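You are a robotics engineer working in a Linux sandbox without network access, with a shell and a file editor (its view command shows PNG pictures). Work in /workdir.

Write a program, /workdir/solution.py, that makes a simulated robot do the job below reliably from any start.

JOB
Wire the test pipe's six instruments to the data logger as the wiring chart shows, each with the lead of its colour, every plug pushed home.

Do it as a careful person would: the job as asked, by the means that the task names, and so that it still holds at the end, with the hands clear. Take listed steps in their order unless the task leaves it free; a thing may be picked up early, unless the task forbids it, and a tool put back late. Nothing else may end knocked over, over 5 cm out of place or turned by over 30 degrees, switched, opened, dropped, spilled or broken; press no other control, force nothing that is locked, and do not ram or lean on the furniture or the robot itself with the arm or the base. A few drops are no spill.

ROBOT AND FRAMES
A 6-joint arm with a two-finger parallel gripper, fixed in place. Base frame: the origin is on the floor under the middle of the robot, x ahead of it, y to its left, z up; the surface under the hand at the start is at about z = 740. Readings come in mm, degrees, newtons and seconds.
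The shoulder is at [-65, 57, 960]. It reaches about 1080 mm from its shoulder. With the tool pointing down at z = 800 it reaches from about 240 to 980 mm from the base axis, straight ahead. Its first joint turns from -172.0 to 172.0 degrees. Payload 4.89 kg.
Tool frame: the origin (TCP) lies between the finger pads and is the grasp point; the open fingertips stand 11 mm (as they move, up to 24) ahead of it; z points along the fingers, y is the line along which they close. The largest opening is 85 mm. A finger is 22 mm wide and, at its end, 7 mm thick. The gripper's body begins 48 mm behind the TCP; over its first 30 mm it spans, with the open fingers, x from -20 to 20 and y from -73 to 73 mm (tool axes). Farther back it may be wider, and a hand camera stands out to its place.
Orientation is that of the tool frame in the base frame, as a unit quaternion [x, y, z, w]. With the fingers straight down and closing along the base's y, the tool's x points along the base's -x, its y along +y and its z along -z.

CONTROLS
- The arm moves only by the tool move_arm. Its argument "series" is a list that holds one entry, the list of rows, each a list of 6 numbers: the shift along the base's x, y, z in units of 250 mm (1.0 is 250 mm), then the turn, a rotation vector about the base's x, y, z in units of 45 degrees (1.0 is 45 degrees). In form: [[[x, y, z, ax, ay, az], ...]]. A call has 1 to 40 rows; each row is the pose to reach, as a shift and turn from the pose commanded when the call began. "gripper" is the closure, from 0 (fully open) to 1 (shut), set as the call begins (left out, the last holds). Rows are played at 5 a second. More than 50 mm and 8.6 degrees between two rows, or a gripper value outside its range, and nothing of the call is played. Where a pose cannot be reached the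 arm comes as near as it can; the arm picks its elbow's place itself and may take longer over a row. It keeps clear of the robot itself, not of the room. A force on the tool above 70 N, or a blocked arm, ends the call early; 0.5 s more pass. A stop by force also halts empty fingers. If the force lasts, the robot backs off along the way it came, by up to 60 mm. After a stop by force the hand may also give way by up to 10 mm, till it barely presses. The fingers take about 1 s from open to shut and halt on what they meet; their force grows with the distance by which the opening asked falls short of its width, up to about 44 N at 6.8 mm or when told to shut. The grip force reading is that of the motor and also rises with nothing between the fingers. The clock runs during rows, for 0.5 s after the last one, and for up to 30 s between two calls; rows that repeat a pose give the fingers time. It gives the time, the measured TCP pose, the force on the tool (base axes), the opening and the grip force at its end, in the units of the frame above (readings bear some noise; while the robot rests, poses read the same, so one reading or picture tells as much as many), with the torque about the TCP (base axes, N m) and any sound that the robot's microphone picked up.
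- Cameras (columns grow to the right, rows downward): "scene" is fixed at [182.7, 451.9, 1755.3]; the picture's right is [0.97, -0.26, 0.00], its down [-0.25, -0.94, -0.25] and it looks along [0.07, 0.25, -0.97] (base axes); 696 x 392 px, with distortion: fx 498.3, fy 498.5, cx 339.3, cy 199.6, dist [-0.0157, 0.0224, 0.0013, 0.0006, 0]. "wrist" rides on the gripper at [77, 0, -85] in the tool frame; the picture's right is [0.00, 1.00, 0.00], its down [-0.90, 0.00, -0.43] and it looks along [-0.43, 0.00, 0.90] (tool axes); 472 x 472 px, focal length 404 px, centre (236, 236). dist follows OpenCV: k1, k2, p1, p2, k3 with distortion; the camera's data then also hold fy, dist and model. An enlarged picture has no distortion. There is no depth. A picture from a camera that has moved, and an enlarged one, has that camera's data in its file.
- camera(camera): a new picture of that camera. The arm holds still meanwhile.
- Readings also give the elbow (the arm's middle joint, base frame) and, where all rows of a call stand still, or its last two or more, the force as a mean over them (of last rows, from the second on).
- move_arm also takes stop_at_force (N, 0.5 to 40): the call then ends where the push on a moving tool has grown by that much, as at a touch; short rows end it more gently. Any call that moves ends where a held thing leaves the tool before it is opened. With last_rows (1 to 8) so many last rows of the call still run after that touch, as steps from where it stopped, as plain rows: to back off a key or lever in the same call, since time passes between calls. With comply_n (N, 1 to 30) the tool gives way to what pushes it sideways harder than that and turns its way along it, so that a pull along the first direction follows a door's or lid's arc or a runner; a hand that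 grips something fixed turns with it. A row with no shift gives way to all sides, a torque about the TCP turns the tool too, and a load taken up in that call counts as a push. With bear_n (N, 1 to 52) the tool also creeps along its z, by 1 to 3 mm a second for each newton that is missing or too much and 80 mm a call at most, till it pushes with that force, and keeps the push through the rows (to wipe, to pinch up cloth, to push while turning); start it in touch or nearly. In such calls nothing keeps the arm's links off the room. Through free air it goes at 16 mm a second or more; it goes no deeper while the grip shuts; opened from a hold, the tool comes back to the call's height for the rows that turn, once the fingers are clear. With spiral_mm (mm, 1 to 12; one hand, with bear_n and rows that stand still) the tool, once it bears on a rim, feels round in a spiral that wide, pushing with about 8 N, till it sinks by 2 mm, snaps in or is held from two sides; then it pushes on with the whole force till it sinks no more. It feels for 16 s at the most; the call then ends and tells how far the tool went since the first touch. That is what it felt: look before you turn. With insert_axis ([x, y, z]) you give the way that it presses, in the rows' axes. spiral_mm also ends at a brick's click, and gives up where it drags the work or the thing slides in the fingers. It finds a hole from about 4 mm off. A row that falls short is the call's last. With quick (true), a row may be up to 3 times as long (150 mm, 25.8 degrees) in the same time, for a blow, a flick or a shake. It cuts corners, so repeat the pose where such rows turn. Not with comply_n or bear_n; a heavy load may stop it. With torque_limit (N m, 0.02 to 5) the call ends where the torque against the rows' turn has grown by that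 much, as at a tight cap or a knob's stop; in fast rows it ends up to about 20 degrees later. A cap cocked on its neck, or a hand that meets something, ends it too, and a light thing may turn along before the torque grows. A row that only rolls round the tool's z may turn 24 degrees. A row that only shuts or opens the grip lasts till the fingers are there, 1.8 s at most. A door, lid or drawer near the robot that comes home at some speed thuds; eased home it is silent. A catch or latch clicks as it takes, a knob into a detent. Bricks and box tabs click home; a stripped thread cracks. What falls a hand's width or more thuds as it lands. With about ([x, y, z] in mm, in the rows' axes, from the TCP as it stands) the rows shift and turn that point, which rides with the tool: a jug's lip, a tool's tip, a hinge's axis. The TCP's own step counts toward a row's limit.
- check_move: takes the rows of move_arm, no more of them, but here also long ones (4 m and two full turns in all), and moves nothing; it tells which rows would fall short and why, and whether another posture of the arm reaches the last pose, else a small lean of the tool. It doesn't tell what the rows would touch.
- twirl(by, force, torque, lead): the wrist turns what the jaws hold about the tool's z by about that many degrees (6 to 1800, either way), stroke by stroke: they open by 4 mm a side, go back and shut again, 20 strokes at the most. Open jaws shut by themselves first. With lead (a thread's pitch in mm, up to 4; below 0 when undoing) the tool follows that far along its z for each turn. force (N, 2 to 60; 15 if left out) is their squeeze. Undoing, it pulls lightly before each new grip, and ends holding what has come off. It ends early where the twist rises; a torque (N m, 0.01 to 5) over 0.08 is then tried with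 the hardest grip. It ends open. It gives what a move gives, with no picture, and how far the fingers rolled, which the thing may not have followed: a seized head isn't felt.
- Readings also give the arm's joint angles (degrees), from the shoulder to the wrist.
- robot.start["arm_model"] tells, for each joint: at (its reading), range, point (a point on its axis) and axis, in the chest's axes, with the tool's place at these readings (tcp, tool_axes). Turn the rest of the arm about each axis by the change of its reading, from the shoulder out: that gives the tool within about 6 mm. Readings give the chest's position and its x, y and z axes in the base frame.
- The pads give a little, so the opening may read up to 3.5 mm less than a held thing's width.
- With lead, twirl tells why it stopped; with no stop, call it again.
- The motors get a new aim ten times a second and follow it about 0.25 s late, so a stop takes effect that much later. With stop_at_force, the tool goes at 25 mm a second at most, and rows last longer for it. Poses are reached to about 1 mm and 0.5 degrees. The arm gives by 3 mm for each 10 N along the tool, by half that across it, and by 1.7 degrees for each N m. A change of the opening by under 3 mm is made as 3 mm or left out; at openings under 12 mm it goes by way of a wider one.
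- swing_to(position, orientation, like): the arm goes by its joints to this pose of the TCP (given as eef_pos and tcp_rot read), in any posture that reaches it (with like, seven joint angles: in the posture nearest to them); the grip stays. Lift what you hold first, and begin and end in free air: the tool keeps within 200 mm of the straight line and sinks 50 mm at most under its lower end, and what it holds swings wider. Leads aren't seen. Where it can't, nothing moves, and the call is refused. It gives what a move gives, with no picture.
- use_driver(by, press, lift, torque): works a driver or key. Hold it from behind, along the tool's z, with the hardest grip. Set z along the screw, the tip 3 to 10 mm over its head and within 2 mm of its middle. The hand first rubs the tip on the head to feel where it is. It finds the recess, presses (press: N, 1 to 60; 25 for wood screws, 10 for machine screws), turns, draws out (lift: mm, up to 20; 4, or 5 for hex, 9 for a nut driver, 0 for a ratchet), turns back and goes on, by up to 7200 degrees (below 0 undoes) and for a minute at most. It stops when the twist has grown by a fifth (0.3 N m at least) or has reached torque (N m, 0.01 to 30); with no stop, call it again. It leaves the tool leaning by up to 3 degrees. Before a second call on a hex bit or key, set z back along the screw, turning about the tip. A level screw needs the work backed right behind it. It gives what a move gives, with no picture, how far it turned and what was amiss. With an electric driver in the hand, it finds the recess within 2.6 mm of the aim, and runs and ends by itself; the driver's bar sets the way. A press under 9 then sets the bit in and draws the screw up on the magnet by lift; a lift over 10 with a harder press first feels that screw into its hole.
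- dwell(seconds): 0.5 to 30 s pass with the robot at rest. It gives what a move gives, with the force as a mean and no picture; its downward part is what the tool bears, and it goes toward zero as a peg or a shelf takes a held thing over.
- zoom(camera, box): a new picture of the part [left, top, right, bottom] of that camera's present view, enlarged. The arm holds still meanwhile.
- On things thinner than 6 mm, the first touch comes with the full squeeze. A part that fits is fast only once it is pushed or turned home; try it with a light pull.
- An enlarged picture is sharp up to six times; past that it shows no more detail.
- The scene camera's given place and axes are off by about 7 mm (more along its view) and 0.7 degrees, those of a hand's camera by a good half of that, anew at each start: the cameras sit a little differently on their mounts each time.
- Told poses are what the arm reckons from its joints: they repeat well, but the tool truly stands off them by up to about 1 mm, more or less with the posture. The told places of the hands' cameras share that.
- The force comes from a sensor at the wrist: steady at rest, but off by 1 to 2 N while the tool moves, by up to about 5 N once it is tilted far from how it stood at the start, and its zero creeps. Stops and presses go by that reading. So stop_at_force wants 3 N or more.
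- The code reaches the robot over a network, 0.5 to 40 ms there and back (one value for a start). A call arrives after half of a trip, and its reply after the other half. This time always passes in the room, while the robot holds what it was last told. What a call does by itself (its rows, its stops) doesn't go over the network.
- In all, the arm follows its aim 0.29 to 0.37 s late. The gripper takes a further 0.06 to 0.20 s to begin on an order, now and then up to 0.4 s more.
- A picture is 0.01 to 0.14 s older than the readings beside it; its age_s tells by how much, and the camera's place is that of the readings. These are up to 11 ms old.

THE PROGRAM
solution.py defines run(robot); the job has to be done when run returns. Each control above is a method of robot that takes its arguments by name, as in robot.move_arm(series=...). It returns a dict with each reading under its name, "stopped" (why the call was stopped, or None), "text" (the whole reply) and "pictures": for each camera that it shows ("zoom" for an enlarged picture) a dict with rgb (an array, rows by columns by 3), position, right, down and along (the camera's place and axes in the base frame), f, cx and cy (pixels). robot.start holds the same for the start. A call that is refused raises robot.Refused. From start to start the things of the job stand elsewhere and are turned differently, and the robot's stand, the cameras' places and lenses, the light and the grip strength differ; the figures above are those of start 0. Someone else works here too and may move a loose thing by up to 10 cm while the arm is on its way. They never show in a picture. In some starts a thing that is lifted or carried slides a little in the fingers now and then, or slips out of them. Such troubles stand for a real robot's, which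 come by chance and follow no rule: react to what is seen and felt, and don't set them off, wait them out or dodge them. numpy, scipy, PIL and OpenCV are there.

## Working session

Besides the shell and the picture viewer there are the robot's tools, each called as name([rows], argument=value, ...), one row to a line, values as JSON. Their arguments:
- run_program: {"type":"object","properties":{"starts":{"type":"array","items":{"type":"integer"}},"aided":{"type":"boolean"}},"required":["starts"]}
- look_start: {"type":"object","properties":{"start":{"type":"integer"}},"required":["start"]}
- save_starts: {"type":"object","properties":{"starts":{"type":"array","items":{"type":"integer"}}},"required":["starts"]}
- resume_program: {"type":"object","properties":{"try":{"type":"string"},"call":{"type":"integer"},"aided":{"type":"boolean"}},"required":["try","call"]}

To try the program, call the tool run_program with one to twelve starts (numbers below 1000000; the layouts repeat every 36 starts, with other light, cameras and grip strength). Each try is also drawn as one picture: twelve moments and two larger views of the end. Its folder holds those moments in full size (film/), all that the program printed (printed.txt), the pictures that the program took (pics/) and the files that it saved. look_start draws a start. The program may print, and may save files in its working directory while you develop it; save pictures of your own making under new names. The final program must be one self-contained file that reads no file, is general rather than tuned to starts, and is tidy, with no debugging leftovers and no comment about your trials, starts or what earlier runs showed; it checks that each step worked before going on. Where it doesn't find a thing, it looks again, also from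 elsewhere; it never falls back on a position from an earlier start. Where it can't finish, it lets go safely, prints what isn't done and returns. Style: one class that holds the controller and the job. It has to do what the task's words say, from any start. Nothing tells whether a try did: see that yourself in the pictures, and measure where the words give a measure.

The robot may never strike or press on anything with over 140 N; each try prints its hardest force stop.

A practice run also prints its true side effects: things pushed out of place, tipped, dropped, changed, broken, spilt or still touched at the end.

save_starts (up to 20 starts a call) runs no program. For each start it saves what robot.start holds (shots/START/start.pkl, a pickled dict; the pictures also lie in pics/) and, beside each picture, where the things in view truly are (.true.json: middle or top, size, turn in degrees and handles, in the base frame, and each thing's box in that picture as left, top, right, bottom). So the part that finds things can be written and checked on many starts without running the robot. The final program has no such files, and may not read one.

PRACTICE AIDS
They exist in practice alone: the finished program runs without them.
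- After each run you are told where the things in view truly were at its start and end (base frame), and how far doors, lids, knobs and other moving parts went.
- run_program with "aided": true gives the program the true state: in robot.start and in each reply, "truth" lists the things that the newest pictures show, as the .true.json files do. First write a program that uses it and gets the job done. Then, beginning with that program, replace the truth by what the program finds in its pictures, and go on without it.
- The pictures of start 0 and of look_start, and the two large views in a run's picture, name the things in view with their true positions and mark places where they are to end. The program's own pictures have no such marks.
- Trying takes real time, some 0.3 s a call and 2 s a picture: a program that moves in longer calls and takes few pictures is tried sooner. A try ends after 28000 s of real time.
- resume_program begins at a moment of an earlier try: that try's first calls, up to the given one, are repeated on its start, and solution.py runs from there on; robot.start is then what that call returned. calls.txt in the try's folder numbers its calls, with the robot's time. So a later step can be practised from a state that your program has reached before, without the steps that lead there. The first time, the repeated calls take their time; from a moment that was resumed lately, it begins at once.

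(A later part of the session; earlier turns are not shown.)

View /workdir/tmp/a.png

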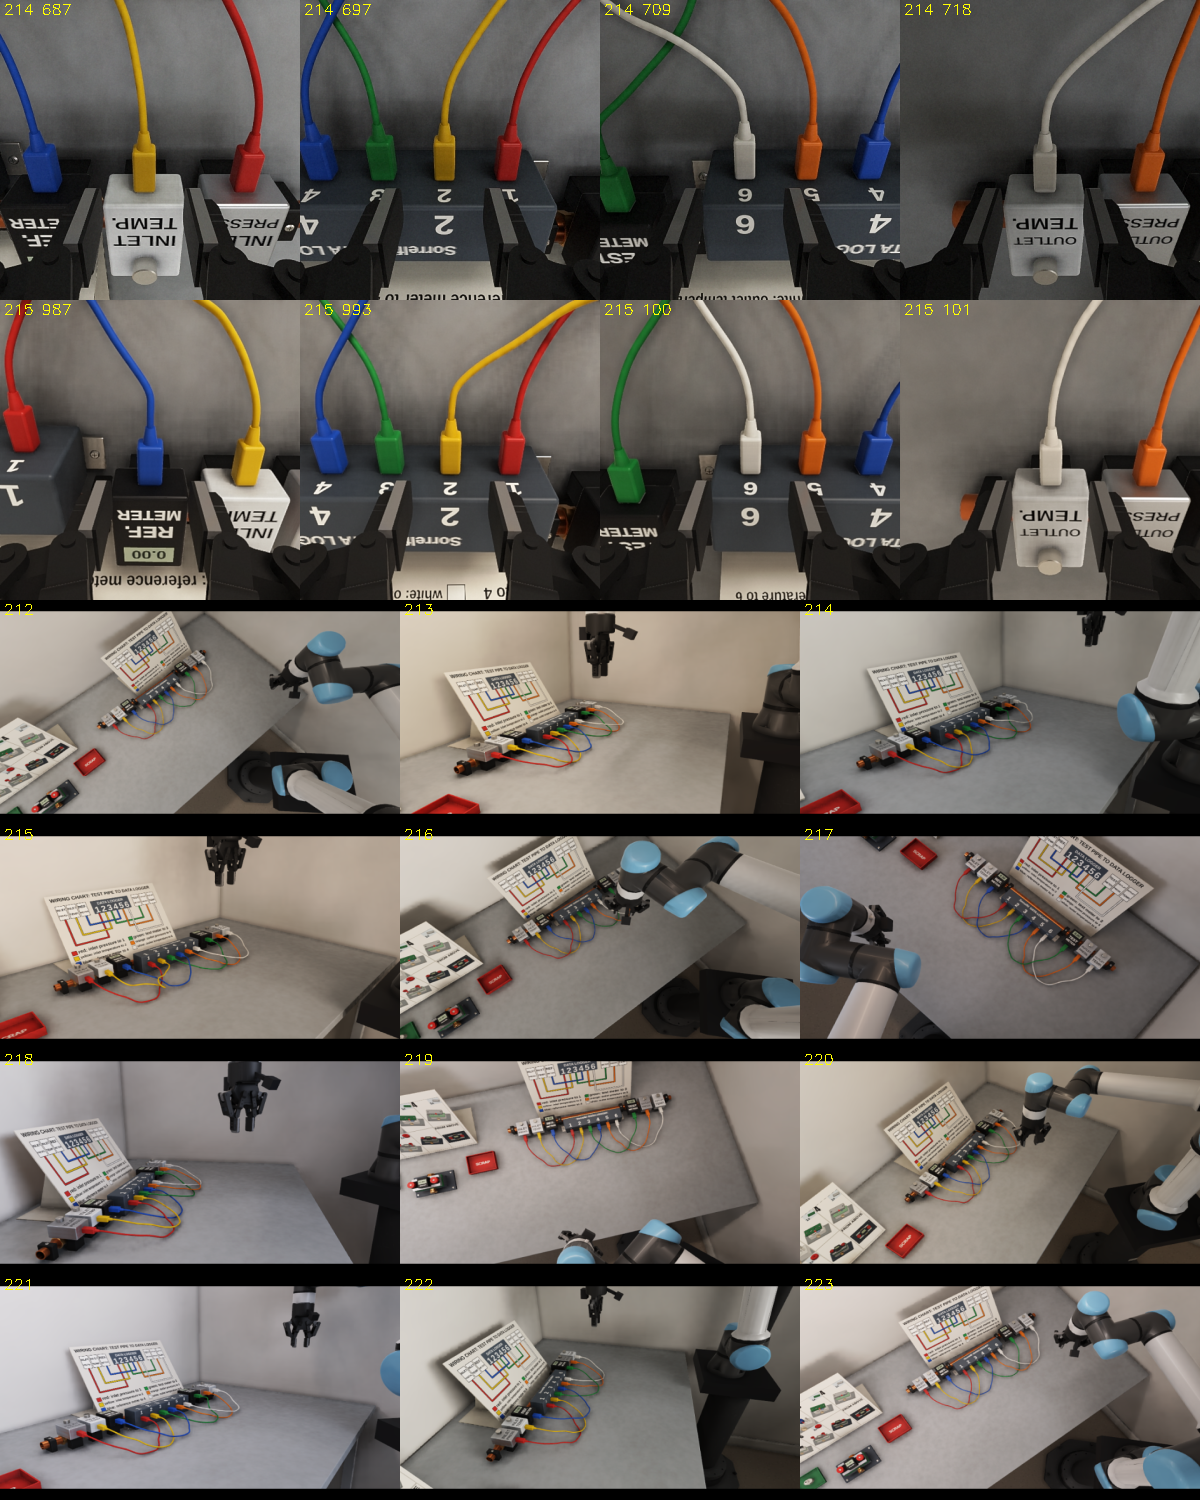

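run_program(starts=[224,225,226,227,228,229,230,231,232,233,234,235])

```text
start 224: the program ran to its end; ended at 997 s after 632 calls; force stops 0; side effects: none; picture: runs/049_start224/film.png
truly, at the start (base frame, mm): red lead middle [488.0, 601.0, 743.0]; red plug middle [593.0, 566.0, 746.0], turned -125.0 degrees; red plug middle [557.0, 514.0, 746.0], turned -125.0 degrees; yellow lead middle [546.0, 316.0, 743.0]; yellow plug middle [657.0, 335.0, 746.0], turned -97.0 degrees; yellow plug middle [650.0, 272.0, 746.0], turned -97.0 degrees; blue lead middle [575.0, 449.0, 743.0]; blue plug middle [688.0, 456.0, 746.0], turned -103.0 degrees; blue plug middle [673.0, 394.0, 746.0], turned -103.0 degrees; green lead middle [541.0, -15.0, 743.0]; green plug middle [654.0, -8.0, 746.0], turned -103.0 degrees; green plug middle [639.0, -71.0, 746.0], turned -103.0 degrees; orange lead middle [509.0, 179.0, 743.0]; orange plug middle [611.0, 221.0, 746.0], turned -84.0 degrees; orange plug middle [618.0, 158.0, 746.0], turned -84.0 degrees; white lead middle [569.0, 91.0, 743.0]
truly, at the end (base frame, mm): red lead middle [631.0, 465.0, 762.0]; red plug middle [730.0, 560.0, 789.0], turned -90.0 degrees; red plug middle [716.0, 360.0, 776.0], turned -90.0 degrees; yellow lead middle [628.0, 414.0, 762.0]; yellow plug middle [733.0, 500.0, 789.0], turned -90.0 degrees; yellow plug middle [718.0, 320.0, 776.0], turned -90.0 degrees; blue lead middle [631.0, 344.0, 763.0]; blue plug middle [732.0, 440.0, 789.0], turned -90.0 degrees; blue plug middle [717.0, 240.0, 776.0], turned -90.0 degrees; green lead middle [630.0, 178.0, 766.0]; green plug middle [717.0, 280.0, 776.0], turned -90.0 degrees; green plug middle [732.0, 80.0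, 789.0], turned -90.0 degrees; orange lead middle [628.0, 106.0, 763.0]; orange plug middle [715.0, 200.0, 777.0], turned -90.0 degrees; orange plug middle [731.0, 20.0, 789.0], turned -90.0 degrees; white lead middle [630.0, 57.0, 765.0]
all six instruments are wired

start 225: the program ran to its end; ended at 1097 s after 682 calls; force stops 0; side effects: none; picture: runs/049_start225/film.png
truly, at the start (base frame, mm): red lead middle [117.0, 887.0, 743.0]; red plug middle [201.0, 960.0, 746.0], turned -66.0 degrees; red plug middle [227.0, 902.0, 746.0], turned -66.0 degrees; yellow lead middle [295.0, 596.0, 743.0]; yellow plug middle [346.0, 679.0, 746.0], turned -40.0 degrees; yellow plug middle [395.0, 638.0, 746.0], turned -40.0 degrees; blue lead middle [177.0, 592.0, 743.0]; blue plug middle [263.0, 665.0, 746.0], turned -67.0 degrees; blue plug middle [288.0, 606.0, 747.0], turned -66.0 degrees; green lead middle [650.0, 320.0, 743.0]; green plug middle [662.0, 432.0, 746.0], turned -22.0 degrees; green plug middle [721.0, 408.0, 746.0], turned -22.0 degrees; orange lead middle [435.0, 512.0, 743.0]; orange plug middle [459.0, 620.0, 746.0], turned -29.0 degrees; orange plug middle [515.0, 589.0, 746.0], turned -29.0 degrees; white lead middle [476.0, 368.0, 743.0]
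truly, at the end (base frame, mm): red lead middle [259.0, 774.0, 762.0]; red plug middle [262.0, 913.0, 789.0], turned -45.0 degrees; red plug middle [393.0, 761.0, 776.0], turned -45.0 degrees; yellow lead middle [289.0, 749.0, 765.0]; yellow plug middle [306.0, 872.0, 789.0], turned -45.0 degrees; yellow plug middle [423.0, 734.0, 776.0], turned -45.0 degrees; blue lead middle [344.0, 689.0, 764.0]; blue plug middle [348.0, 829.0, 789.0], turned -45.0 degrees; blue plug middle [479.0, 677.0, 776.0], turned -45.0 degrees; green lead middle [462.0, 570.0, 764.0]; green plug middle [451.0, 705.0, 776.0], turned -45.0 degrees; green plug middle [603.0, 575.0, 789.0], turned -45.0 degrees; orange lead middle [511.0, 519.0, 763.0]; orange plug middle [506.0, 647.0, 776.0], turned -45.0 degrees; orange plug middle [644.0, 531.0, 789.0], turned -45.0 degrees; white lead middle [553.0, 484.0, 762.0]
all six instruments are wired

start 226: the program ran to its end; ended at 1105 s after 698 calls; force stops 0; side effects: none; picture: runs/049_start226/film.png
truly, at the start (base frame, mm): red lead middle [16.0, 769.0, 743.0]; red plug middle [59.0, 872.0, 746.0], turned -39.0 degrees; red plug middle [108.0, 831.0, 746.0], turned -39.0 degrees; yellow lead middle [227.0, 613.0, 743.0]; yellow plug middle [270.0, 717.0, 746.0], turned -39.0 degrees; yellow plug middle [320.0, 677.0, 746.0], turned -39.0 degrees; blue lead middle [129.0, 700.0, 743.0]; blue plug middle [175.0, 803.0, 746.0], turned -41.0 degrees; blue plug middle [223.0, 761.0, 746.0], turned -41.0 degrees; green lead middle [484.0, 348.0, 743.0]; green plug middle [548.0, 441.0, 746.0], turned -51.0 degrees; green plug middle [588.0, 391.0, 746.0], turned -51.0 degrees; orange lead middle [284.0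, 534.0, 743.0]; orange plug middle [339.0, 631.0, 746.0], turned -46.0 degrees; orange plug middle [383.0, 584.0, 746.0], turned -46.0 degrees; white lead middle [418.0, 414.0, 743.0]
truly, at the end (base frame, mm): red lead middle [189.0, 774.0, 762.0]; red plug middle [191.0, 913.0, 789.0], turned -45.0 degrees; red plug middle [322.0, 761.0, 776.0], turned -45.0 degrees; yellow lead middle [222.0, 736.0, 762.0]; yellow plug middle [236.0, 872.0, 789.0], turned -45.0 degrees; yellow plug middle [352.0, 734.0, 776.0], turned -45.0 degrees; blue lead middle [273.0, 689.0, 765.0]; blue plug middle [277.0, 829.0, 789.0], turned -45.0 degrees; blue plug middle [408.0, 677.0, 776.0], turned -45.0 degrees; green lead middle [389.0, 576.0, 763.0]; green plug middle [380.0, 705.0, 776.0], turned -45.0 degrees; green plug middle [532.0, 575.0, 789.0], turned -45.0 degrees; orange lead middle [440.0, 518.0, 762.0]; orange plug middle [435.0, 647.0, 776.0], turned -45.0 degrees; orange plug middle [573.0, 531.0, 789.0], turned -45.0 degrees; white lead middle [476.0, 485.0, 767.0]
all six instruments are wired

start 227: the program ran to its end; ended at 995 s after 617 calls; force stops 0; side effects: none; picture: runs/049_start227/film.png
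truly, at the start (base frame, mm): red lead middle [490.0, 521.0, 743.0]; red plug middle [571.0, 597.0, 746.0], turned -63.0 degrees; red plug middle [600.0, 540.0, 746.0], turned -63.0 degrees; yellow lead middle [566.0, 259.0, 743.0]; yellow plug middle [641.0, 343.0, 746.0], turned -58.0 degrees; yellow plug middle [675.0, 288.0, 746.0], turned -58.0 degrees; blue lead middle [454.0, 370.0, 743.0]; blue plug middle [567.0, 376.0, 746.0], turned -104.0 degrees; blue plug middle [551.0, 311.0, 747.0], turned -105.0 degrees; green lead middle [531.0, -125.0, 743.0]; green plug middle [618.0, -53.0, 746.0], turned -67.0 degrees; green plug middle [643.0, -113.0, 746.0], turned -67.0 degrees; orange lead middle [523.0, 239.0, 744.0]; orange plug middle [633.0, 223.0, 747.0], turned -114.0 degrees; orange plug middle [606.0, 165.0, 746.0], turned -115.0 degrees; white lead middle [531.0, 51.0, 743.0]
truly, at the end (base frame, mm): red lead middle [631.0, 464.0, 763.0]; red plug middle [730.0, 560.0, 789.0], turned -90.0 degrees; red plug middle [716.0, 360.0, 776.0], turned -90.0 degrees; yellow lead middle [627.0, 414.0, 765.0]; yellow plug middle [733.0, 500.0, 789.0], turned -90.0 degrees; yellow plug middle [718.0, 320.0, 776.0], turned -90.0 degrees; blue lead middle [630.0, 344.0, 764.0]; blue plug middle [732.0, 440.0, 789.0], turned -90.0 degrees; blue plug middle [717.0, 240.0, 776.0], turned -90.0 degrees; green lead middle [630.0, 177.0, 762.0]; green plug middle [717.0, 280.0, 776.0], turned -90.0 degrees; green plug middle [732.0, 80.0, 788.0], turned -90.0 degrees; orange lead middle [628.0, 106.0, 763.0]; orange plug middle [716.0, 200.0, 776.0], turned -90.0 degrees; orange plug middle [731.0, 20.0, 789.0], turned -90.0 degrees; white lead middle [629.0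, 57.0, 767.0]
all six instruments are wired

start 228: the program ran to its end; ended at 1001 s after 622 calls; force stops 0; side effects: none; picture: runs/049_start228/film.png
truly, at the start (base frame, mm): red lead middle [64.0, 727.0, 743.0]; red plug middle [128.0, 818.0, 746.0], turned -52.0 degrees; red plug middle [167.0, 768.0, 746.0], turned -52.0 degrees; yellow lead middle [273.0, 649.0, 743.0]; yellow plug middle [374.0, 700.0, 746.0], turned -75.0 degrees; yellow plug middle [385.0, 645.0, 746.0], turned -77.0 degrees; blue lead middle [222.0, 695.0, 744.0]; blue plug middle [289.0, 785.0, 746.0], turned -50.0 degrees; blue plug middle [323.0, 739.0, 746.0], turned -51.0 degrees; green lead middle [482.0, 308.0, 743.0]; green plug middle [552.0, 397.0, 746.0], turned -55.0 degrees; green plug middle [589.0, 344.0, 746.0], turned -55.0 degrees; orange lead middle [433.0, 526.0, 743.0]; orange plug middle [452.0, 635.0, 746.0], turned -27.0 degrees; orange plug middle [510.0, 606.0, 746.0], turned -27.0 degrees; white lead middle [413.0, 413.0, 743.0]
truly, at the end (base frame, mm): red lead middle [259.0, 772.0, 767.0]; red plug middle [262.0, 913.0, 789.0], turned -45.0 degrees; red plug middle [393.0, 761.0, 776.0], turned -45.0 degrees; yellow lead middle [293.0, 737.0, 762.0]; yellow plug middle [306.0, 872.0, 789.0], turned -45.0 degrees; yellow plug middle [423.0, 734.0, 776.0], turned -45.0 degrees; blue lead middle [344.0, 689.0, 765.0]; blue plug middle [348.0, 829.0, 789.0], turned -45.0 degrees; blue plug middle [479.0, 677.0, 776.0], turned -45.0 degrees; green lead middle [463.0, 571.0, 761.0]; green plug middle [451.0, 705.0, 776.0], turned -45.0 degrees; green plug middle [603.0, 575.0, 789.0], turned -45.0 degrees; orange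 lead middle [511.0, 518.0, 764.0]; orange plug middle [506.0, 648.0, 776.0], turned -45.0 degrees; orange plug middle [644.0, 531.0, 789.0], turned -45.0 degrees; white lead middle [547.0, 486.0, 764.0]
all six instruments are wired

start 229: the program ran to its end; ended at 970 s after 613 calls; force stops 0; side effects: none; picture: runs/049_start229/film.png
truly, at the start (base frame, mm): red lead middle [51.0, 671.0, 743.0]; red plug middle [105.0, 768.0, 746.0], turned -46.0 degrees; red plug middle [149.0, 722.0, 746.0], turned -46.0 degrees; yellow lead middle [295.0, 576.0, 743.0]; yellow plug middle [332.0, 683.0, 746.0], turned -36.0 degrees; yellow plug middle [384.0, 646.0, 746.0], turned -36.0 degrees; blue lead middle [149.0, 591.0, 743.0]; blue plug middle [209.0, 686.0, 746.0], turned -49.0 degrees; blue plug middle [251.0, 638.0, 746.0], turned -49.0 degrees; green lead middle [508.0, 357.0, 743.0]; green plug middle [585.0, 440.0, 746.0], turned -59.0 degrees; green plug middle [618.0, 385.0, 746.0], turned -59.0 degrees; orange lead middle [343.0, 456.0, 744.0]; orange plug middle [368.0, 563.0, 746.0], turned -28.0 degrees; orange plug middle [424.0, 533.0, 747.0], turned -33.0 degrees; white lead middle [390.0, 447.0, 743.0]
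truly, at the end (base frame, mm): red lead middle [224.0, 739.0, 762.0]; red plug middle [227.0, 877.0, 789.0], turned -45.0 degrees; red plug middle [357.0, 725.0, 775.0], turned -45.0 degrees; yellow lead middle [257.0, 701.0, 763.0]; yellow plug middle [271.0, 836.0, 789.0], turned -45.0 degrees; yellow plug middle [387.0, 699.0, 776.0], turned -45.0 degrees; blue lead middle [309.0, 654.0, 763.0]; blue plug middle [313.0, 794.0, 789.0], turned -45.0 degrees; blue plug middle [444.0, 642.0, 776.0], turned -45.0 degrees; green lead middle [427.0, 535.0, 763.0]; green plug middle [416.0, 670.0, 776.0], turned -45.0 degrees; green plug middle [567.0, 539.0, 789.0], turned -45.0 degrees; orange lead middle [475.0, 483.0, 763.0]; orange plug middle [471.0, 612.0, 777.0], turned -45.0 degrees; orange plug middle [609.0, 495.0, 789.0], turned -45.0 degrees; white lead middle [511.0, 450.0, 766.0]
all six instruments are wired

start 230: the program ran to its end; ended at 988 s after 610 calls; force stops 0; side effects: none; picture: runs/049_start230/film.png
truly, at the start (base frame, mm): red lead middle [25.0, 856.0, 743.0]; red plug middle [107.0, 931.0, 746.0], turned -64.0 degrees; red plug middle [134.0, 873.0, 746.0], turned -64.0 degrees; yellow lead middle [190.0, 656.0, 743.0]; yellow plug middle [275.0, 731.0, 746.0], turned -65.0 degrees; yellow plug middle [302.0, 673.0, 746.0], turned -65.0 degrees; blue lead middle [85.0, 697.0, 743.0]; blue plug middle [173.0, 767.0, 746.0], turned -68.0 degrees; blue plug middle [197.0, 708.0, 746.0], turned -68.0 degrees; green lead middle [494.0, 392.0, 743.0]; green plug middle [591.0, 450.0, 746.0], turned -76.0 degrees; green plug middle [607.0, 388.0, 746.0], turned -76.0 degrees; orange lead middle [305.0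, 519.0, 743.0]; orange plug middle [380.0, 601.0, 746.0], turned -59.0 degrees; orange plug middle [413.0, 546.0, 746.0], turned -59.0 degrees; white lead middle [371.0, 419.0, 743.0]
truly, at the end (base frame, mm): red lead middle [188.0, 774.0, 764.0]; red plug middle [191.0, 912.0, 790.0], turned -45.0 degrees; red plug middle [322.0, 761.0, 776.0], turned -45.0 degrees; yellow lead middle [222.0, 737.0, 763.0]; yellow plug middle [235.0, 872.0, 789.0], turned -45.0 degrees; yellow plug middle [352.0, 734.0, 776.0], turned -45.0 degrees; blue lead middle [274.0, 688.0, 766.0]; blue plug middle [277.0, 829.0, 789.0], turned -45.0 degrees; blue plug middle [408.0, 677.0, 776.0], turned -45.0 degrees; green lead middle [392.0, 571.0, 762.0]; green plug middle [380.0, 705.0, 776.0], turned -45.0 degrees; green plug middle [532.0, 575.0, 789.0], turned -45.0 degrees; orange lead middle [440.0, 518.0, 764.0]; orange plug middle [435.0, 648.0, 776.0], turned -45.0 degrees; orange plug middle [573.0, 531.0, 789.0], turned -45.0 degrees; white lead middle [476.0, 486.0, 764.0]
all six instruments are wired

start 231: the program ran to its end; ended at 1046 s after 672 calls; force stops 0; side effects: none; picture: runs/049_start231/film.png
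truly, at the start (base frame, mm): red lead middle [577.0, 566.0, 743.0]; red plug middle [678.0, 611.0, 746.0], turned -83.0 degrees; red plug middle [686.0, 548.0, 746.0], turned -83.0 degrees; yellow lead middle [566.0, 255.0, 743.0]; yellow plug middle [643.0, 336.0, 746.0], turned -57.0 degrees; yellow plug middle [678.0, 283.0, 746.0], turned -57.0 degrees; blue lead middle [527.0, 452.0, 743.0]; blue plug middle [640.0, 460.0, 746.0], turned -103.0 degrees; blue plug middle [626.0, 398.0, 746.0], turned -103.0 degrees; green lead middle [573.0, -137.0, 743.0]; green plug middle [659.0, -64.0, 746.0], turned -67.0 degrees; green plug middle [685.0, -123.0, 746.0], turned -67.0 degrees; orange lead middle [520.0, 134.0, 743.0]; orange plug middle [587.0, 222.0, 746.0], turned -54.0 degrees; orange plug middle [625.0, 171.0, 746.0], turned -54.0 degrees; white lead middle [598.0, 27.0, 743.0]
truly, at the end (base frame, mm): red lead middle [629.0, 463.0, 768.0]; red plug middle [730.0, 560.0, 789.0], turned -90.0 degrees; red plug middle [716.0, 360.0, 776.0], turned -90.0 degrees; yellow lead middle [628.0, 417.0, 762.0]; yellow plug middle [733.0, 500.0, 789.0], turned -90.0 degrees; yellow plug middle [718.0, 320.0, 776.0], turned -90.0 degrees; blue lead middle [630.0, 344.0, 765.0]; blue plug middle [732.0, 440.0, 789.0], turned -90.0 degrees; blue plug middle [717.0, 240.0, 776.0], turned -90.0 degrees; green lead middle [631.0, 176.0, 761.0]; green plug middle [717.0, 280.0, 776.0], turned -90.0 degrees; green plug middle [732.0, 80.0, 789.0], turned -90.0 degrees; orange lead middle [627.0, 105.0, 763.0]; orange plug middle [715.0, 200.0, 775.0], turned -90.0 degrees; orange plug middle [731.0, 20.0, 789.0], turned -90.0 degrees; white lead middle [631.0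, 56.0, 763.0]
setback: the white plug sits badly in the fingers
all six instruments are wired

start 232: the program ran to its end; ended at 1145 s after 706 calls; force stops 0; side effects: none; picture: runs/049_start232/film.png
truly, at the start (base frame, mm): red lead middle [140.0, 740.0, 743.0]; red plug middle [120.0, 849.0, 746.0], turned -6.0 degrees; red plug middle [184.0, 842.0, 746.0], turned -6.0 degrees; yellow lead middle [286.0, 541.0, 744.0]; yellow plug middle [299.0, 657.0, 746.0], turned -19.0 degrees; yellow plug middle [353.0, 627.0, 746.0], turned -19.0 degrees; blue lead middle [230.0, 660.0, 743.0]; blue plug middle [253.0, 770.0, 746.0], turned -29.0 degrees; blue plug middle [310.0, 740.0, 746.0], turned -29.0 degrees; green lead middle [509.0, 317.0, 743.0]; green plug middle [602.0, 381.0, 746.0], turned -72.0 degrees; green plug middle [622.0, 320.0, 746.0], turned -72.0 degrees; orange lead middle [323.0, 511.0, 764.0]; orange plug middle [409.0, 562.0, 750.0], turned -149.0 degrees; orange plug middle [435.0, 503.0, 746.0], turned 105.0 degrees; white lead middle [418.0, 385.0, 743.0]
truly, at the end (base frame, mm): red lead middle [224.0, 739.0, 762.0]; red plug middle [227.0, 877.0, 789.0], turned -45.0 degrees; red plug middle [358.0, 725.0, 776.0], turned -45.0 degrees; yellow lead middle [263.0, 721.0, 773.0]; yellow plug middle [271.0, 836.0, 789.0], turned 135.0 degrees; yellow plug middle [387.0, 699.0, 776.0], turned 135.0 degrees; blue lead middle [309.0, 654.0, 764.0]; blue plug middle [313.0, 794.0, 789.0], turned -45.0 degrees; blue plug middle [444.0, 642.0, 776.0], turned -45.0 degrees; green lead middle [428.0, 535.0, 761.0]; green plug middle [416.0, 670.0, 776.0], turned -45.0 degrees; green plug middle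 [567.0, 539.0, 789.0], turned -45.0 degrees; orange lead middle [484.0, 490.0, 777.0]; orange plug middle [471.0, 611.0, 776.0], turned 137.0 degrees; orange plug middle [609.0, 496.0, 789.0], turned 135.0 degrees; white lead middle [512.0, 451.0, 762.0]
all six instruments are wired

start 233: the program ran to its end; ended at 1088 s after 661 calls; force stops 0; side effects: none; picture: runs/049_start233/film.png
truly, at the start (base frame, mm): red lead middle [48.0, 749.0, 743.0]; red plug middle [145.0, 804.0, 746.0], turned -77.0 degrees; red plug middle [158.0, 742.0, 746.0], turned -77.0 degrees; yellow lead middle [275.0, 587.0, 743.0]; yellow plug middle [338.0, 680.0, 746.0], turned -49.0 degrees; yellow plug middle [379.0, 632.0, 746.0], turned -49.0 degrees; blue lead middle [215.0, 528.0, 744.0]; blue plug middle [246.0, 638.0, 746.0], turned -30.0 degrees; blue plug middle [292.0, 605.0, 747.0], turned -28.0 degrees; green lead middle [634.0, 317.0, 743.0]; green plug middle [628.0, 429.0, 746.0], turned -13.0 degrees; green plug middle [690.0, 415.0, 746.0], turned -13.0 degrees; orange lead middle [327.0, 475.0, 743.0]; orange plug middle [403.0, 556.0, 746.0], turned -60.0 degrees; orange plug middle [435.0, 501.0, 746.0], turned -60.0 degrees; white lead middle [460.0, 346.0, 743.0]
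truly, at the end (base frame, mm): red lead middle [224.0, 739.0, 763.0]; red plug middle [227.0, 877.0, 789.0], turned -45.0 degrees; red plug middle [358.0, 725.0, 776.0], turned -45.0 degrees; yellow lead middle [257.0, 701.0, 764.0]; yellow plug middle [271.0, 836.0, 789.0], turned -45.0 degrees; yellow plug middle [387.0, 699.0, 776.0], turned -45.0 degrees; blue lead middle [309.0, 654.0, 764.0]; blue plug middle [313.0, 794.0, 789.0], turned -45.0 degrees; blue plug middle [444.0, 642.0, 776.0], turned -45.0 degrees; green lead middle [427.0, 536.0, 763.0]; green plug middle [415.0, 670.0, 776.0], turned -45.0 degrees; green plug middle [567.0, 539.0, 789.0], turned -45.0 degrees; orange lead middle [475.0, 483.0, 762.0]; orange plug middle [471.0, 612.0, 776.0], turned -45.0 degrees; orange plug middle [609.0, 495.0, 789.0], turned -45.0 degrees; white lead middle [511.0, 450.0, 767.0]
setback: the green plug sits badly in the fingers
all six instruments are wired

start 234: the program ran to its end; ended at 1002 s after 618 calls; force stops 0; side effects: none; picture: runs/049_start234/film.png
truly, at the start (base frame, mm): red lead middle [223.0, 776.0, 743.0]; red plug middle [319.0, 831.0, 746.0], turned -77.0 degrees; red plug middle [334.0, 769.0, 746.0], turned -77.0 degrees; yellow lead middle [317.0, 631.0, 743.0]; yellow plug middle [379.0, 726.0, 746.0], turned -49.0 degrees; yellow plug middle [420.0, 678.0, 746.0], turned -50.0 degrees; blue lead middle [219.0, 582.0, 744.0]; blue plug middle [267.0, 685.0, 746.0], turned -43.0 degrees; blue plug middle [315.0, 642.0, 747.0], turned -42.0 degrees; green lead middle [533.0, 345.0, 743.0]; green plug middle [621.0, 416.0, 746.0], turned -68.0 degrees; green plug middle [645.0, 357.0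, 746.0], turned -68.0 degrees; orange lead middle [397.0, 483.0, 743.0]; orange plug middle [406.0, 594.0, 746.0], turned -21.0 degrees; orange plug middle [466.0, 571.0, 746.0], turned -21.0 degrees; white lead middle [469.0, 421.0, 743.0]
truly, at the end (base frame, mm): red lead middle [259.0, 774.0, 763.0]; red plug middle [262.0, 913.0, 789.0], turned -45.0 degrees; red plug middle [393.0, 761.0, 776.0], turned -45.0 degrees; yellow lead middle [292.0, 737.0, 764.0]; yellow plug middle [306.0, 872.0, 789.0], turned -45.0 degrees; yellow plug middle [423.0, 734.0, 776.0], turned -45.0 degrees; blue lead middle [344.0, 689.0, 764.0]; blue plug middle [348.0, 829.0, 789.0], turned -45.0 degrees; blue plug middle [479.0, 677.0, 776.0], turned -45.0 degrees; green lead middle [463.0, 570.0, 764.0]; green plug middle [451.0, 705.0, 776.0], turned -45.0 degrees; green plug middle [603.0, 574.0, 789.0], turned -45.0 degrees; orange lead middle [511.0, 519.0, 762.0]; orange plug middle [506.0, 647.0, 776.0], turned -45.0 degrees; orange plug middle [644.0, 531.0, 789.0], turned -45.0 degrees; white lead middle [547.0, 485.0, 765.0]
all six instruments are wired

start 235: the program ran to its end; ended at 1068 s after 672 calls; force stops 0; side effects: none; picture: runs/049_start235/film.png
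truly, at the start (base frame, mm): red lead middle [54.0, 789.0, 743.0]; red plug middle [97.0, 892.0, 746.0], turned -40.0 degrees; red plug middle [147.0, 851.0, 746.0], turned -40.0 degrees; yellow lead middle [210.0, 661.0, 744.0]; yellow plug middle [307.0, 723.0, 746.0], turned -72.0 degrees; yellow plug middle [320.0, 659.0, 746.0], turned -73.0 degrees; blue lead middle [163.0, 679.0, 744.0]; blue plug middle [196.0, 787.0, 746.0], turned -34.0 degrees; blue plug middle [248.0, 752.0, 747.0], turned -36.0 degrees; green lead middle [560.0, 298.0, 743.0]; green plug middle [561.0, 411.0, 746.0], turned -17.0 degrees; green plug middle [623.0, 392.0, 746.0], turned -17.0 degrees; orange lead middle [392.0, 485.0, 744.0]; orange plug middle [382.0, 592.0, 746.0], turned -11.0 degrees; orange plug middle [445.0, 586.0, 747.0], turned -16.0 degrees; white lead middle [430.0, 489.0, 743.0]
truly, at the end (base frame, mm): red lead middle [188.0, 774.0, 762.0]; red plug middle [191.0, 912.0, 788.0], turned -45.0 degrees; red plug middle [322.0, 761.0, 776.0], turned -45.0 degrees; yellow lead middle [222.0, 736.0, 763.0]; yellow plug middle [235.0, 872.0, 789.0], turned -45.0 degrees; yellow plug middle [352.0, 734.0, 776.0], turned -45.0 degrees; blue lead middle [274.0, 688.0, 766.0]; blue plug middle [277.0, 829.0, 789.0], turned -45.0 degrees; blue plug middle [408.0, 677.0, 776.0], turned -45.0 degrees; green lead middle [392.0, 571.0, 761.0]; green plug middle [380.0, 705.0, 776.0], turned -45.0 degrees; green plug middle [532.0, 575.0, 789.0], turned -45.0 degrees; orange lead middle [440.0, 518.0, 764.0]; orange plug middle [435.0, 647.0, 776.0], turned -45.0 degrees; orange plug middle [573.0, 531.0, 789.0], turned -45.0 degrees; white lead middle [476.0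, 486.0, 763.0]
setback: the blue cord is not where it was seen
all six instruments are wired
```

```bash
cd /workdir && python - <<'E'
import glob, os, cv2, numpy as np
def last(run,k):
    return sorted(glob.glob(f'{run}/pics/*wrist.png'),key=lambda p:int(os.path.basename(p).split('_')[0]))[-k:]
runs=sorted(glob.glob('runs/04[789]_*'),key=lambda r:r[-3:])
t=[]
for r in runs:
    ps=last(r,12)
    for i in (8,11):
        im=cv2.resize(cv2.imread(ps[i])[170:350,146:326],(110,110),interpolation=cv2.INTER_AREA); cv2.putText(im,r[-3:],(2,11),0,0.4,(0,255,255),1); t.append(im)
rows=[np.hstack(t[i:i+12]) for i in range(0,72,12)]
ps=last('runs/049_start232',12)
rows.append(np.hstack([cv2.resize(cv2.imread(ps[i]),(330,330),interpolation=cv2.INTER_AREA) for i in (1,4,7,10)]))
t=[]
for r in sorted(glob.glob('runs/049_*')):
    im=cv2.resize(cv2.imread(sorted(glob.glob(r+'/film/*.png'))[-1]),(330,186),interpolation=cv2.INTER_AREA); cv2.putText(im,r[-3:],(3,14),0,0.5,(0,255,255),1); t.append(im)
rows+=[np.hstack(t[i:i+4]) for i in range(0,12,4)]
cv2.imwrite('tmp/a.png',np.vstack(rows))
E
grep -c "all six instruments are wired" runs/04[789]_*/printed.txt | grep -c ":1"; grep -l setback runs/04[789]_*/printed.txt | sed 's/.*start//;s/\/.*//' | tr '\n' ' '; echo; cat runs/04[789]_*/printed.txt | grep setback | sed -E 's/(red|yellow|blue|green|orange|white) //' | sort | uniq -c; md5sum solution.py old/final_v8.py
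```

```text
36
238 241 247 212 215 220 231 233 235 
      1 setback: reference meter has lost its plug
      6 setback: the cord is not where it was seen
      2 setback: the fingers met something on the way down
      1 setback: the plug does not go into port 2
      2 setback: the plug is not held squarely
      4 setback: the plug sits badly in the fingers
6f9bade81867454fb81c5a45af6a3d9a  solution.py
6f9bade81867454fb81c5a45af6a3d9a  old/final_v8.py
```

View /workdir/tmp/a.png

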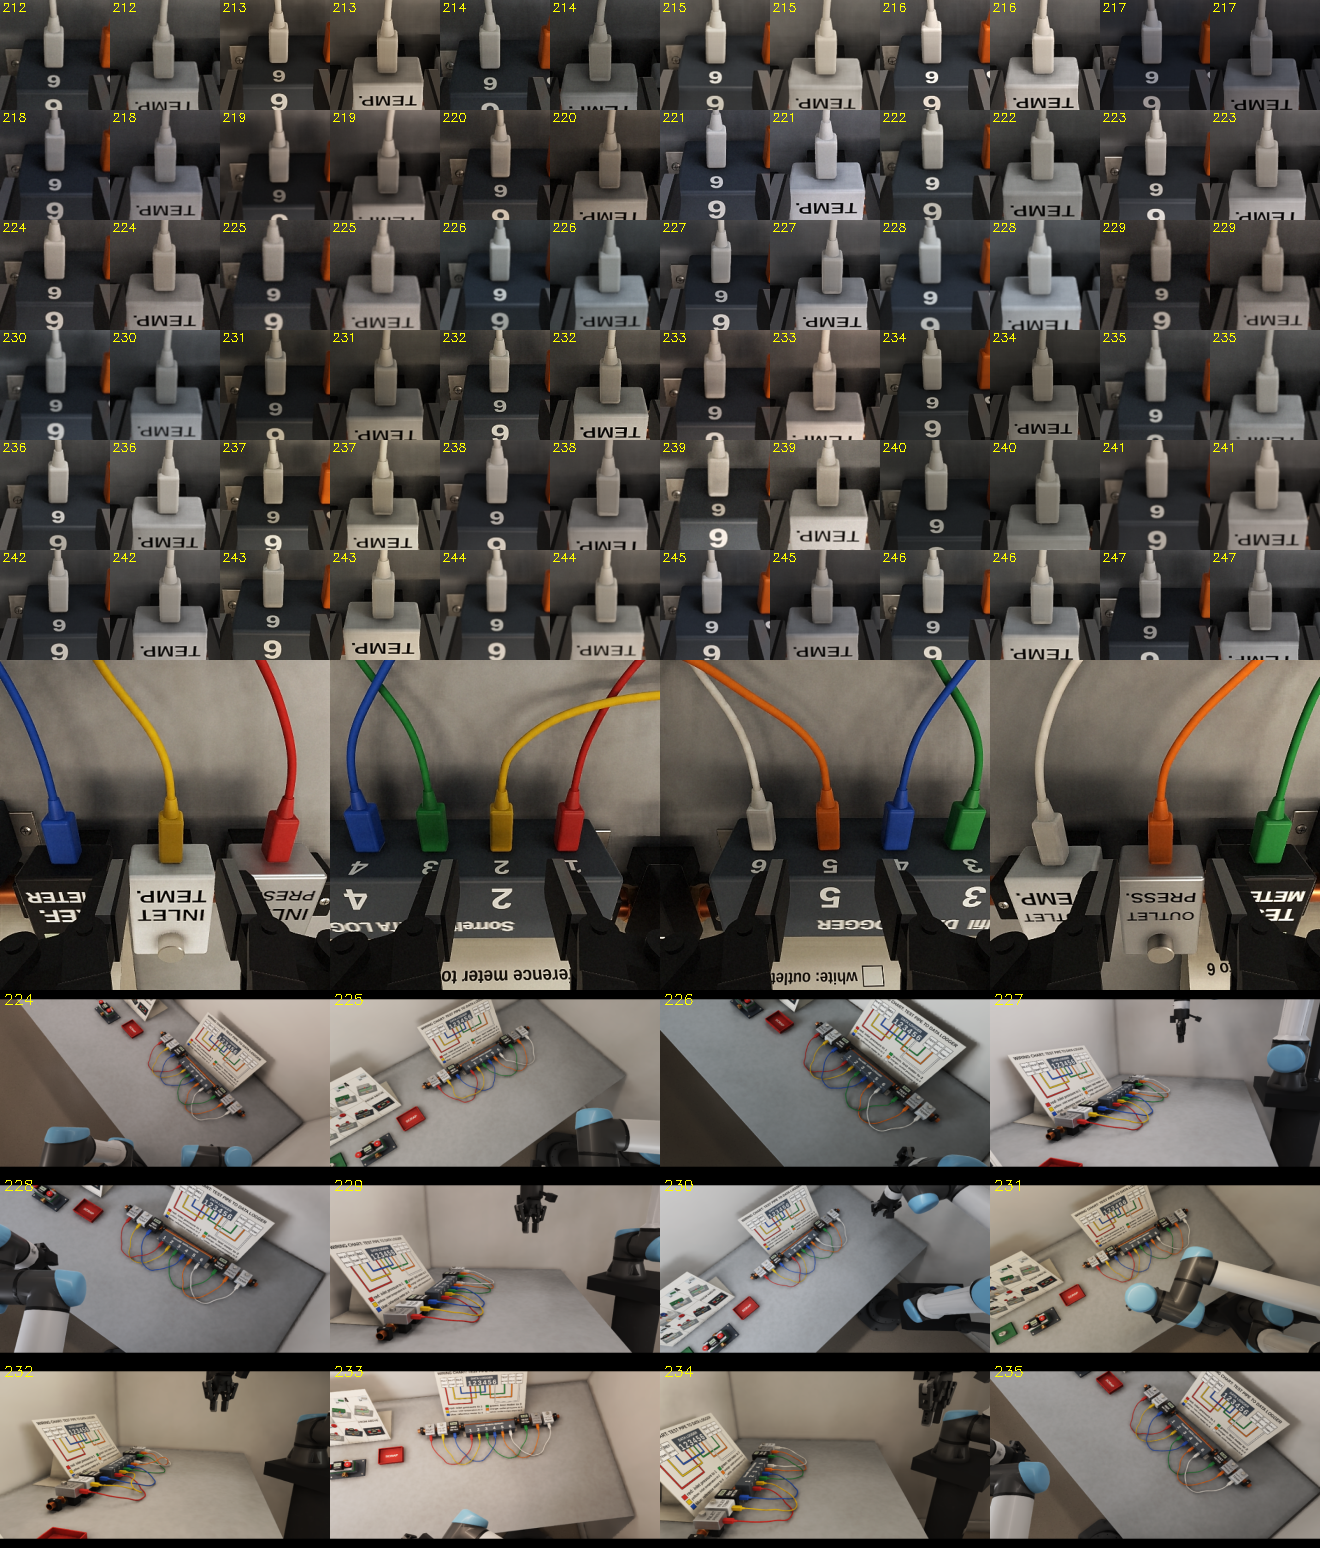

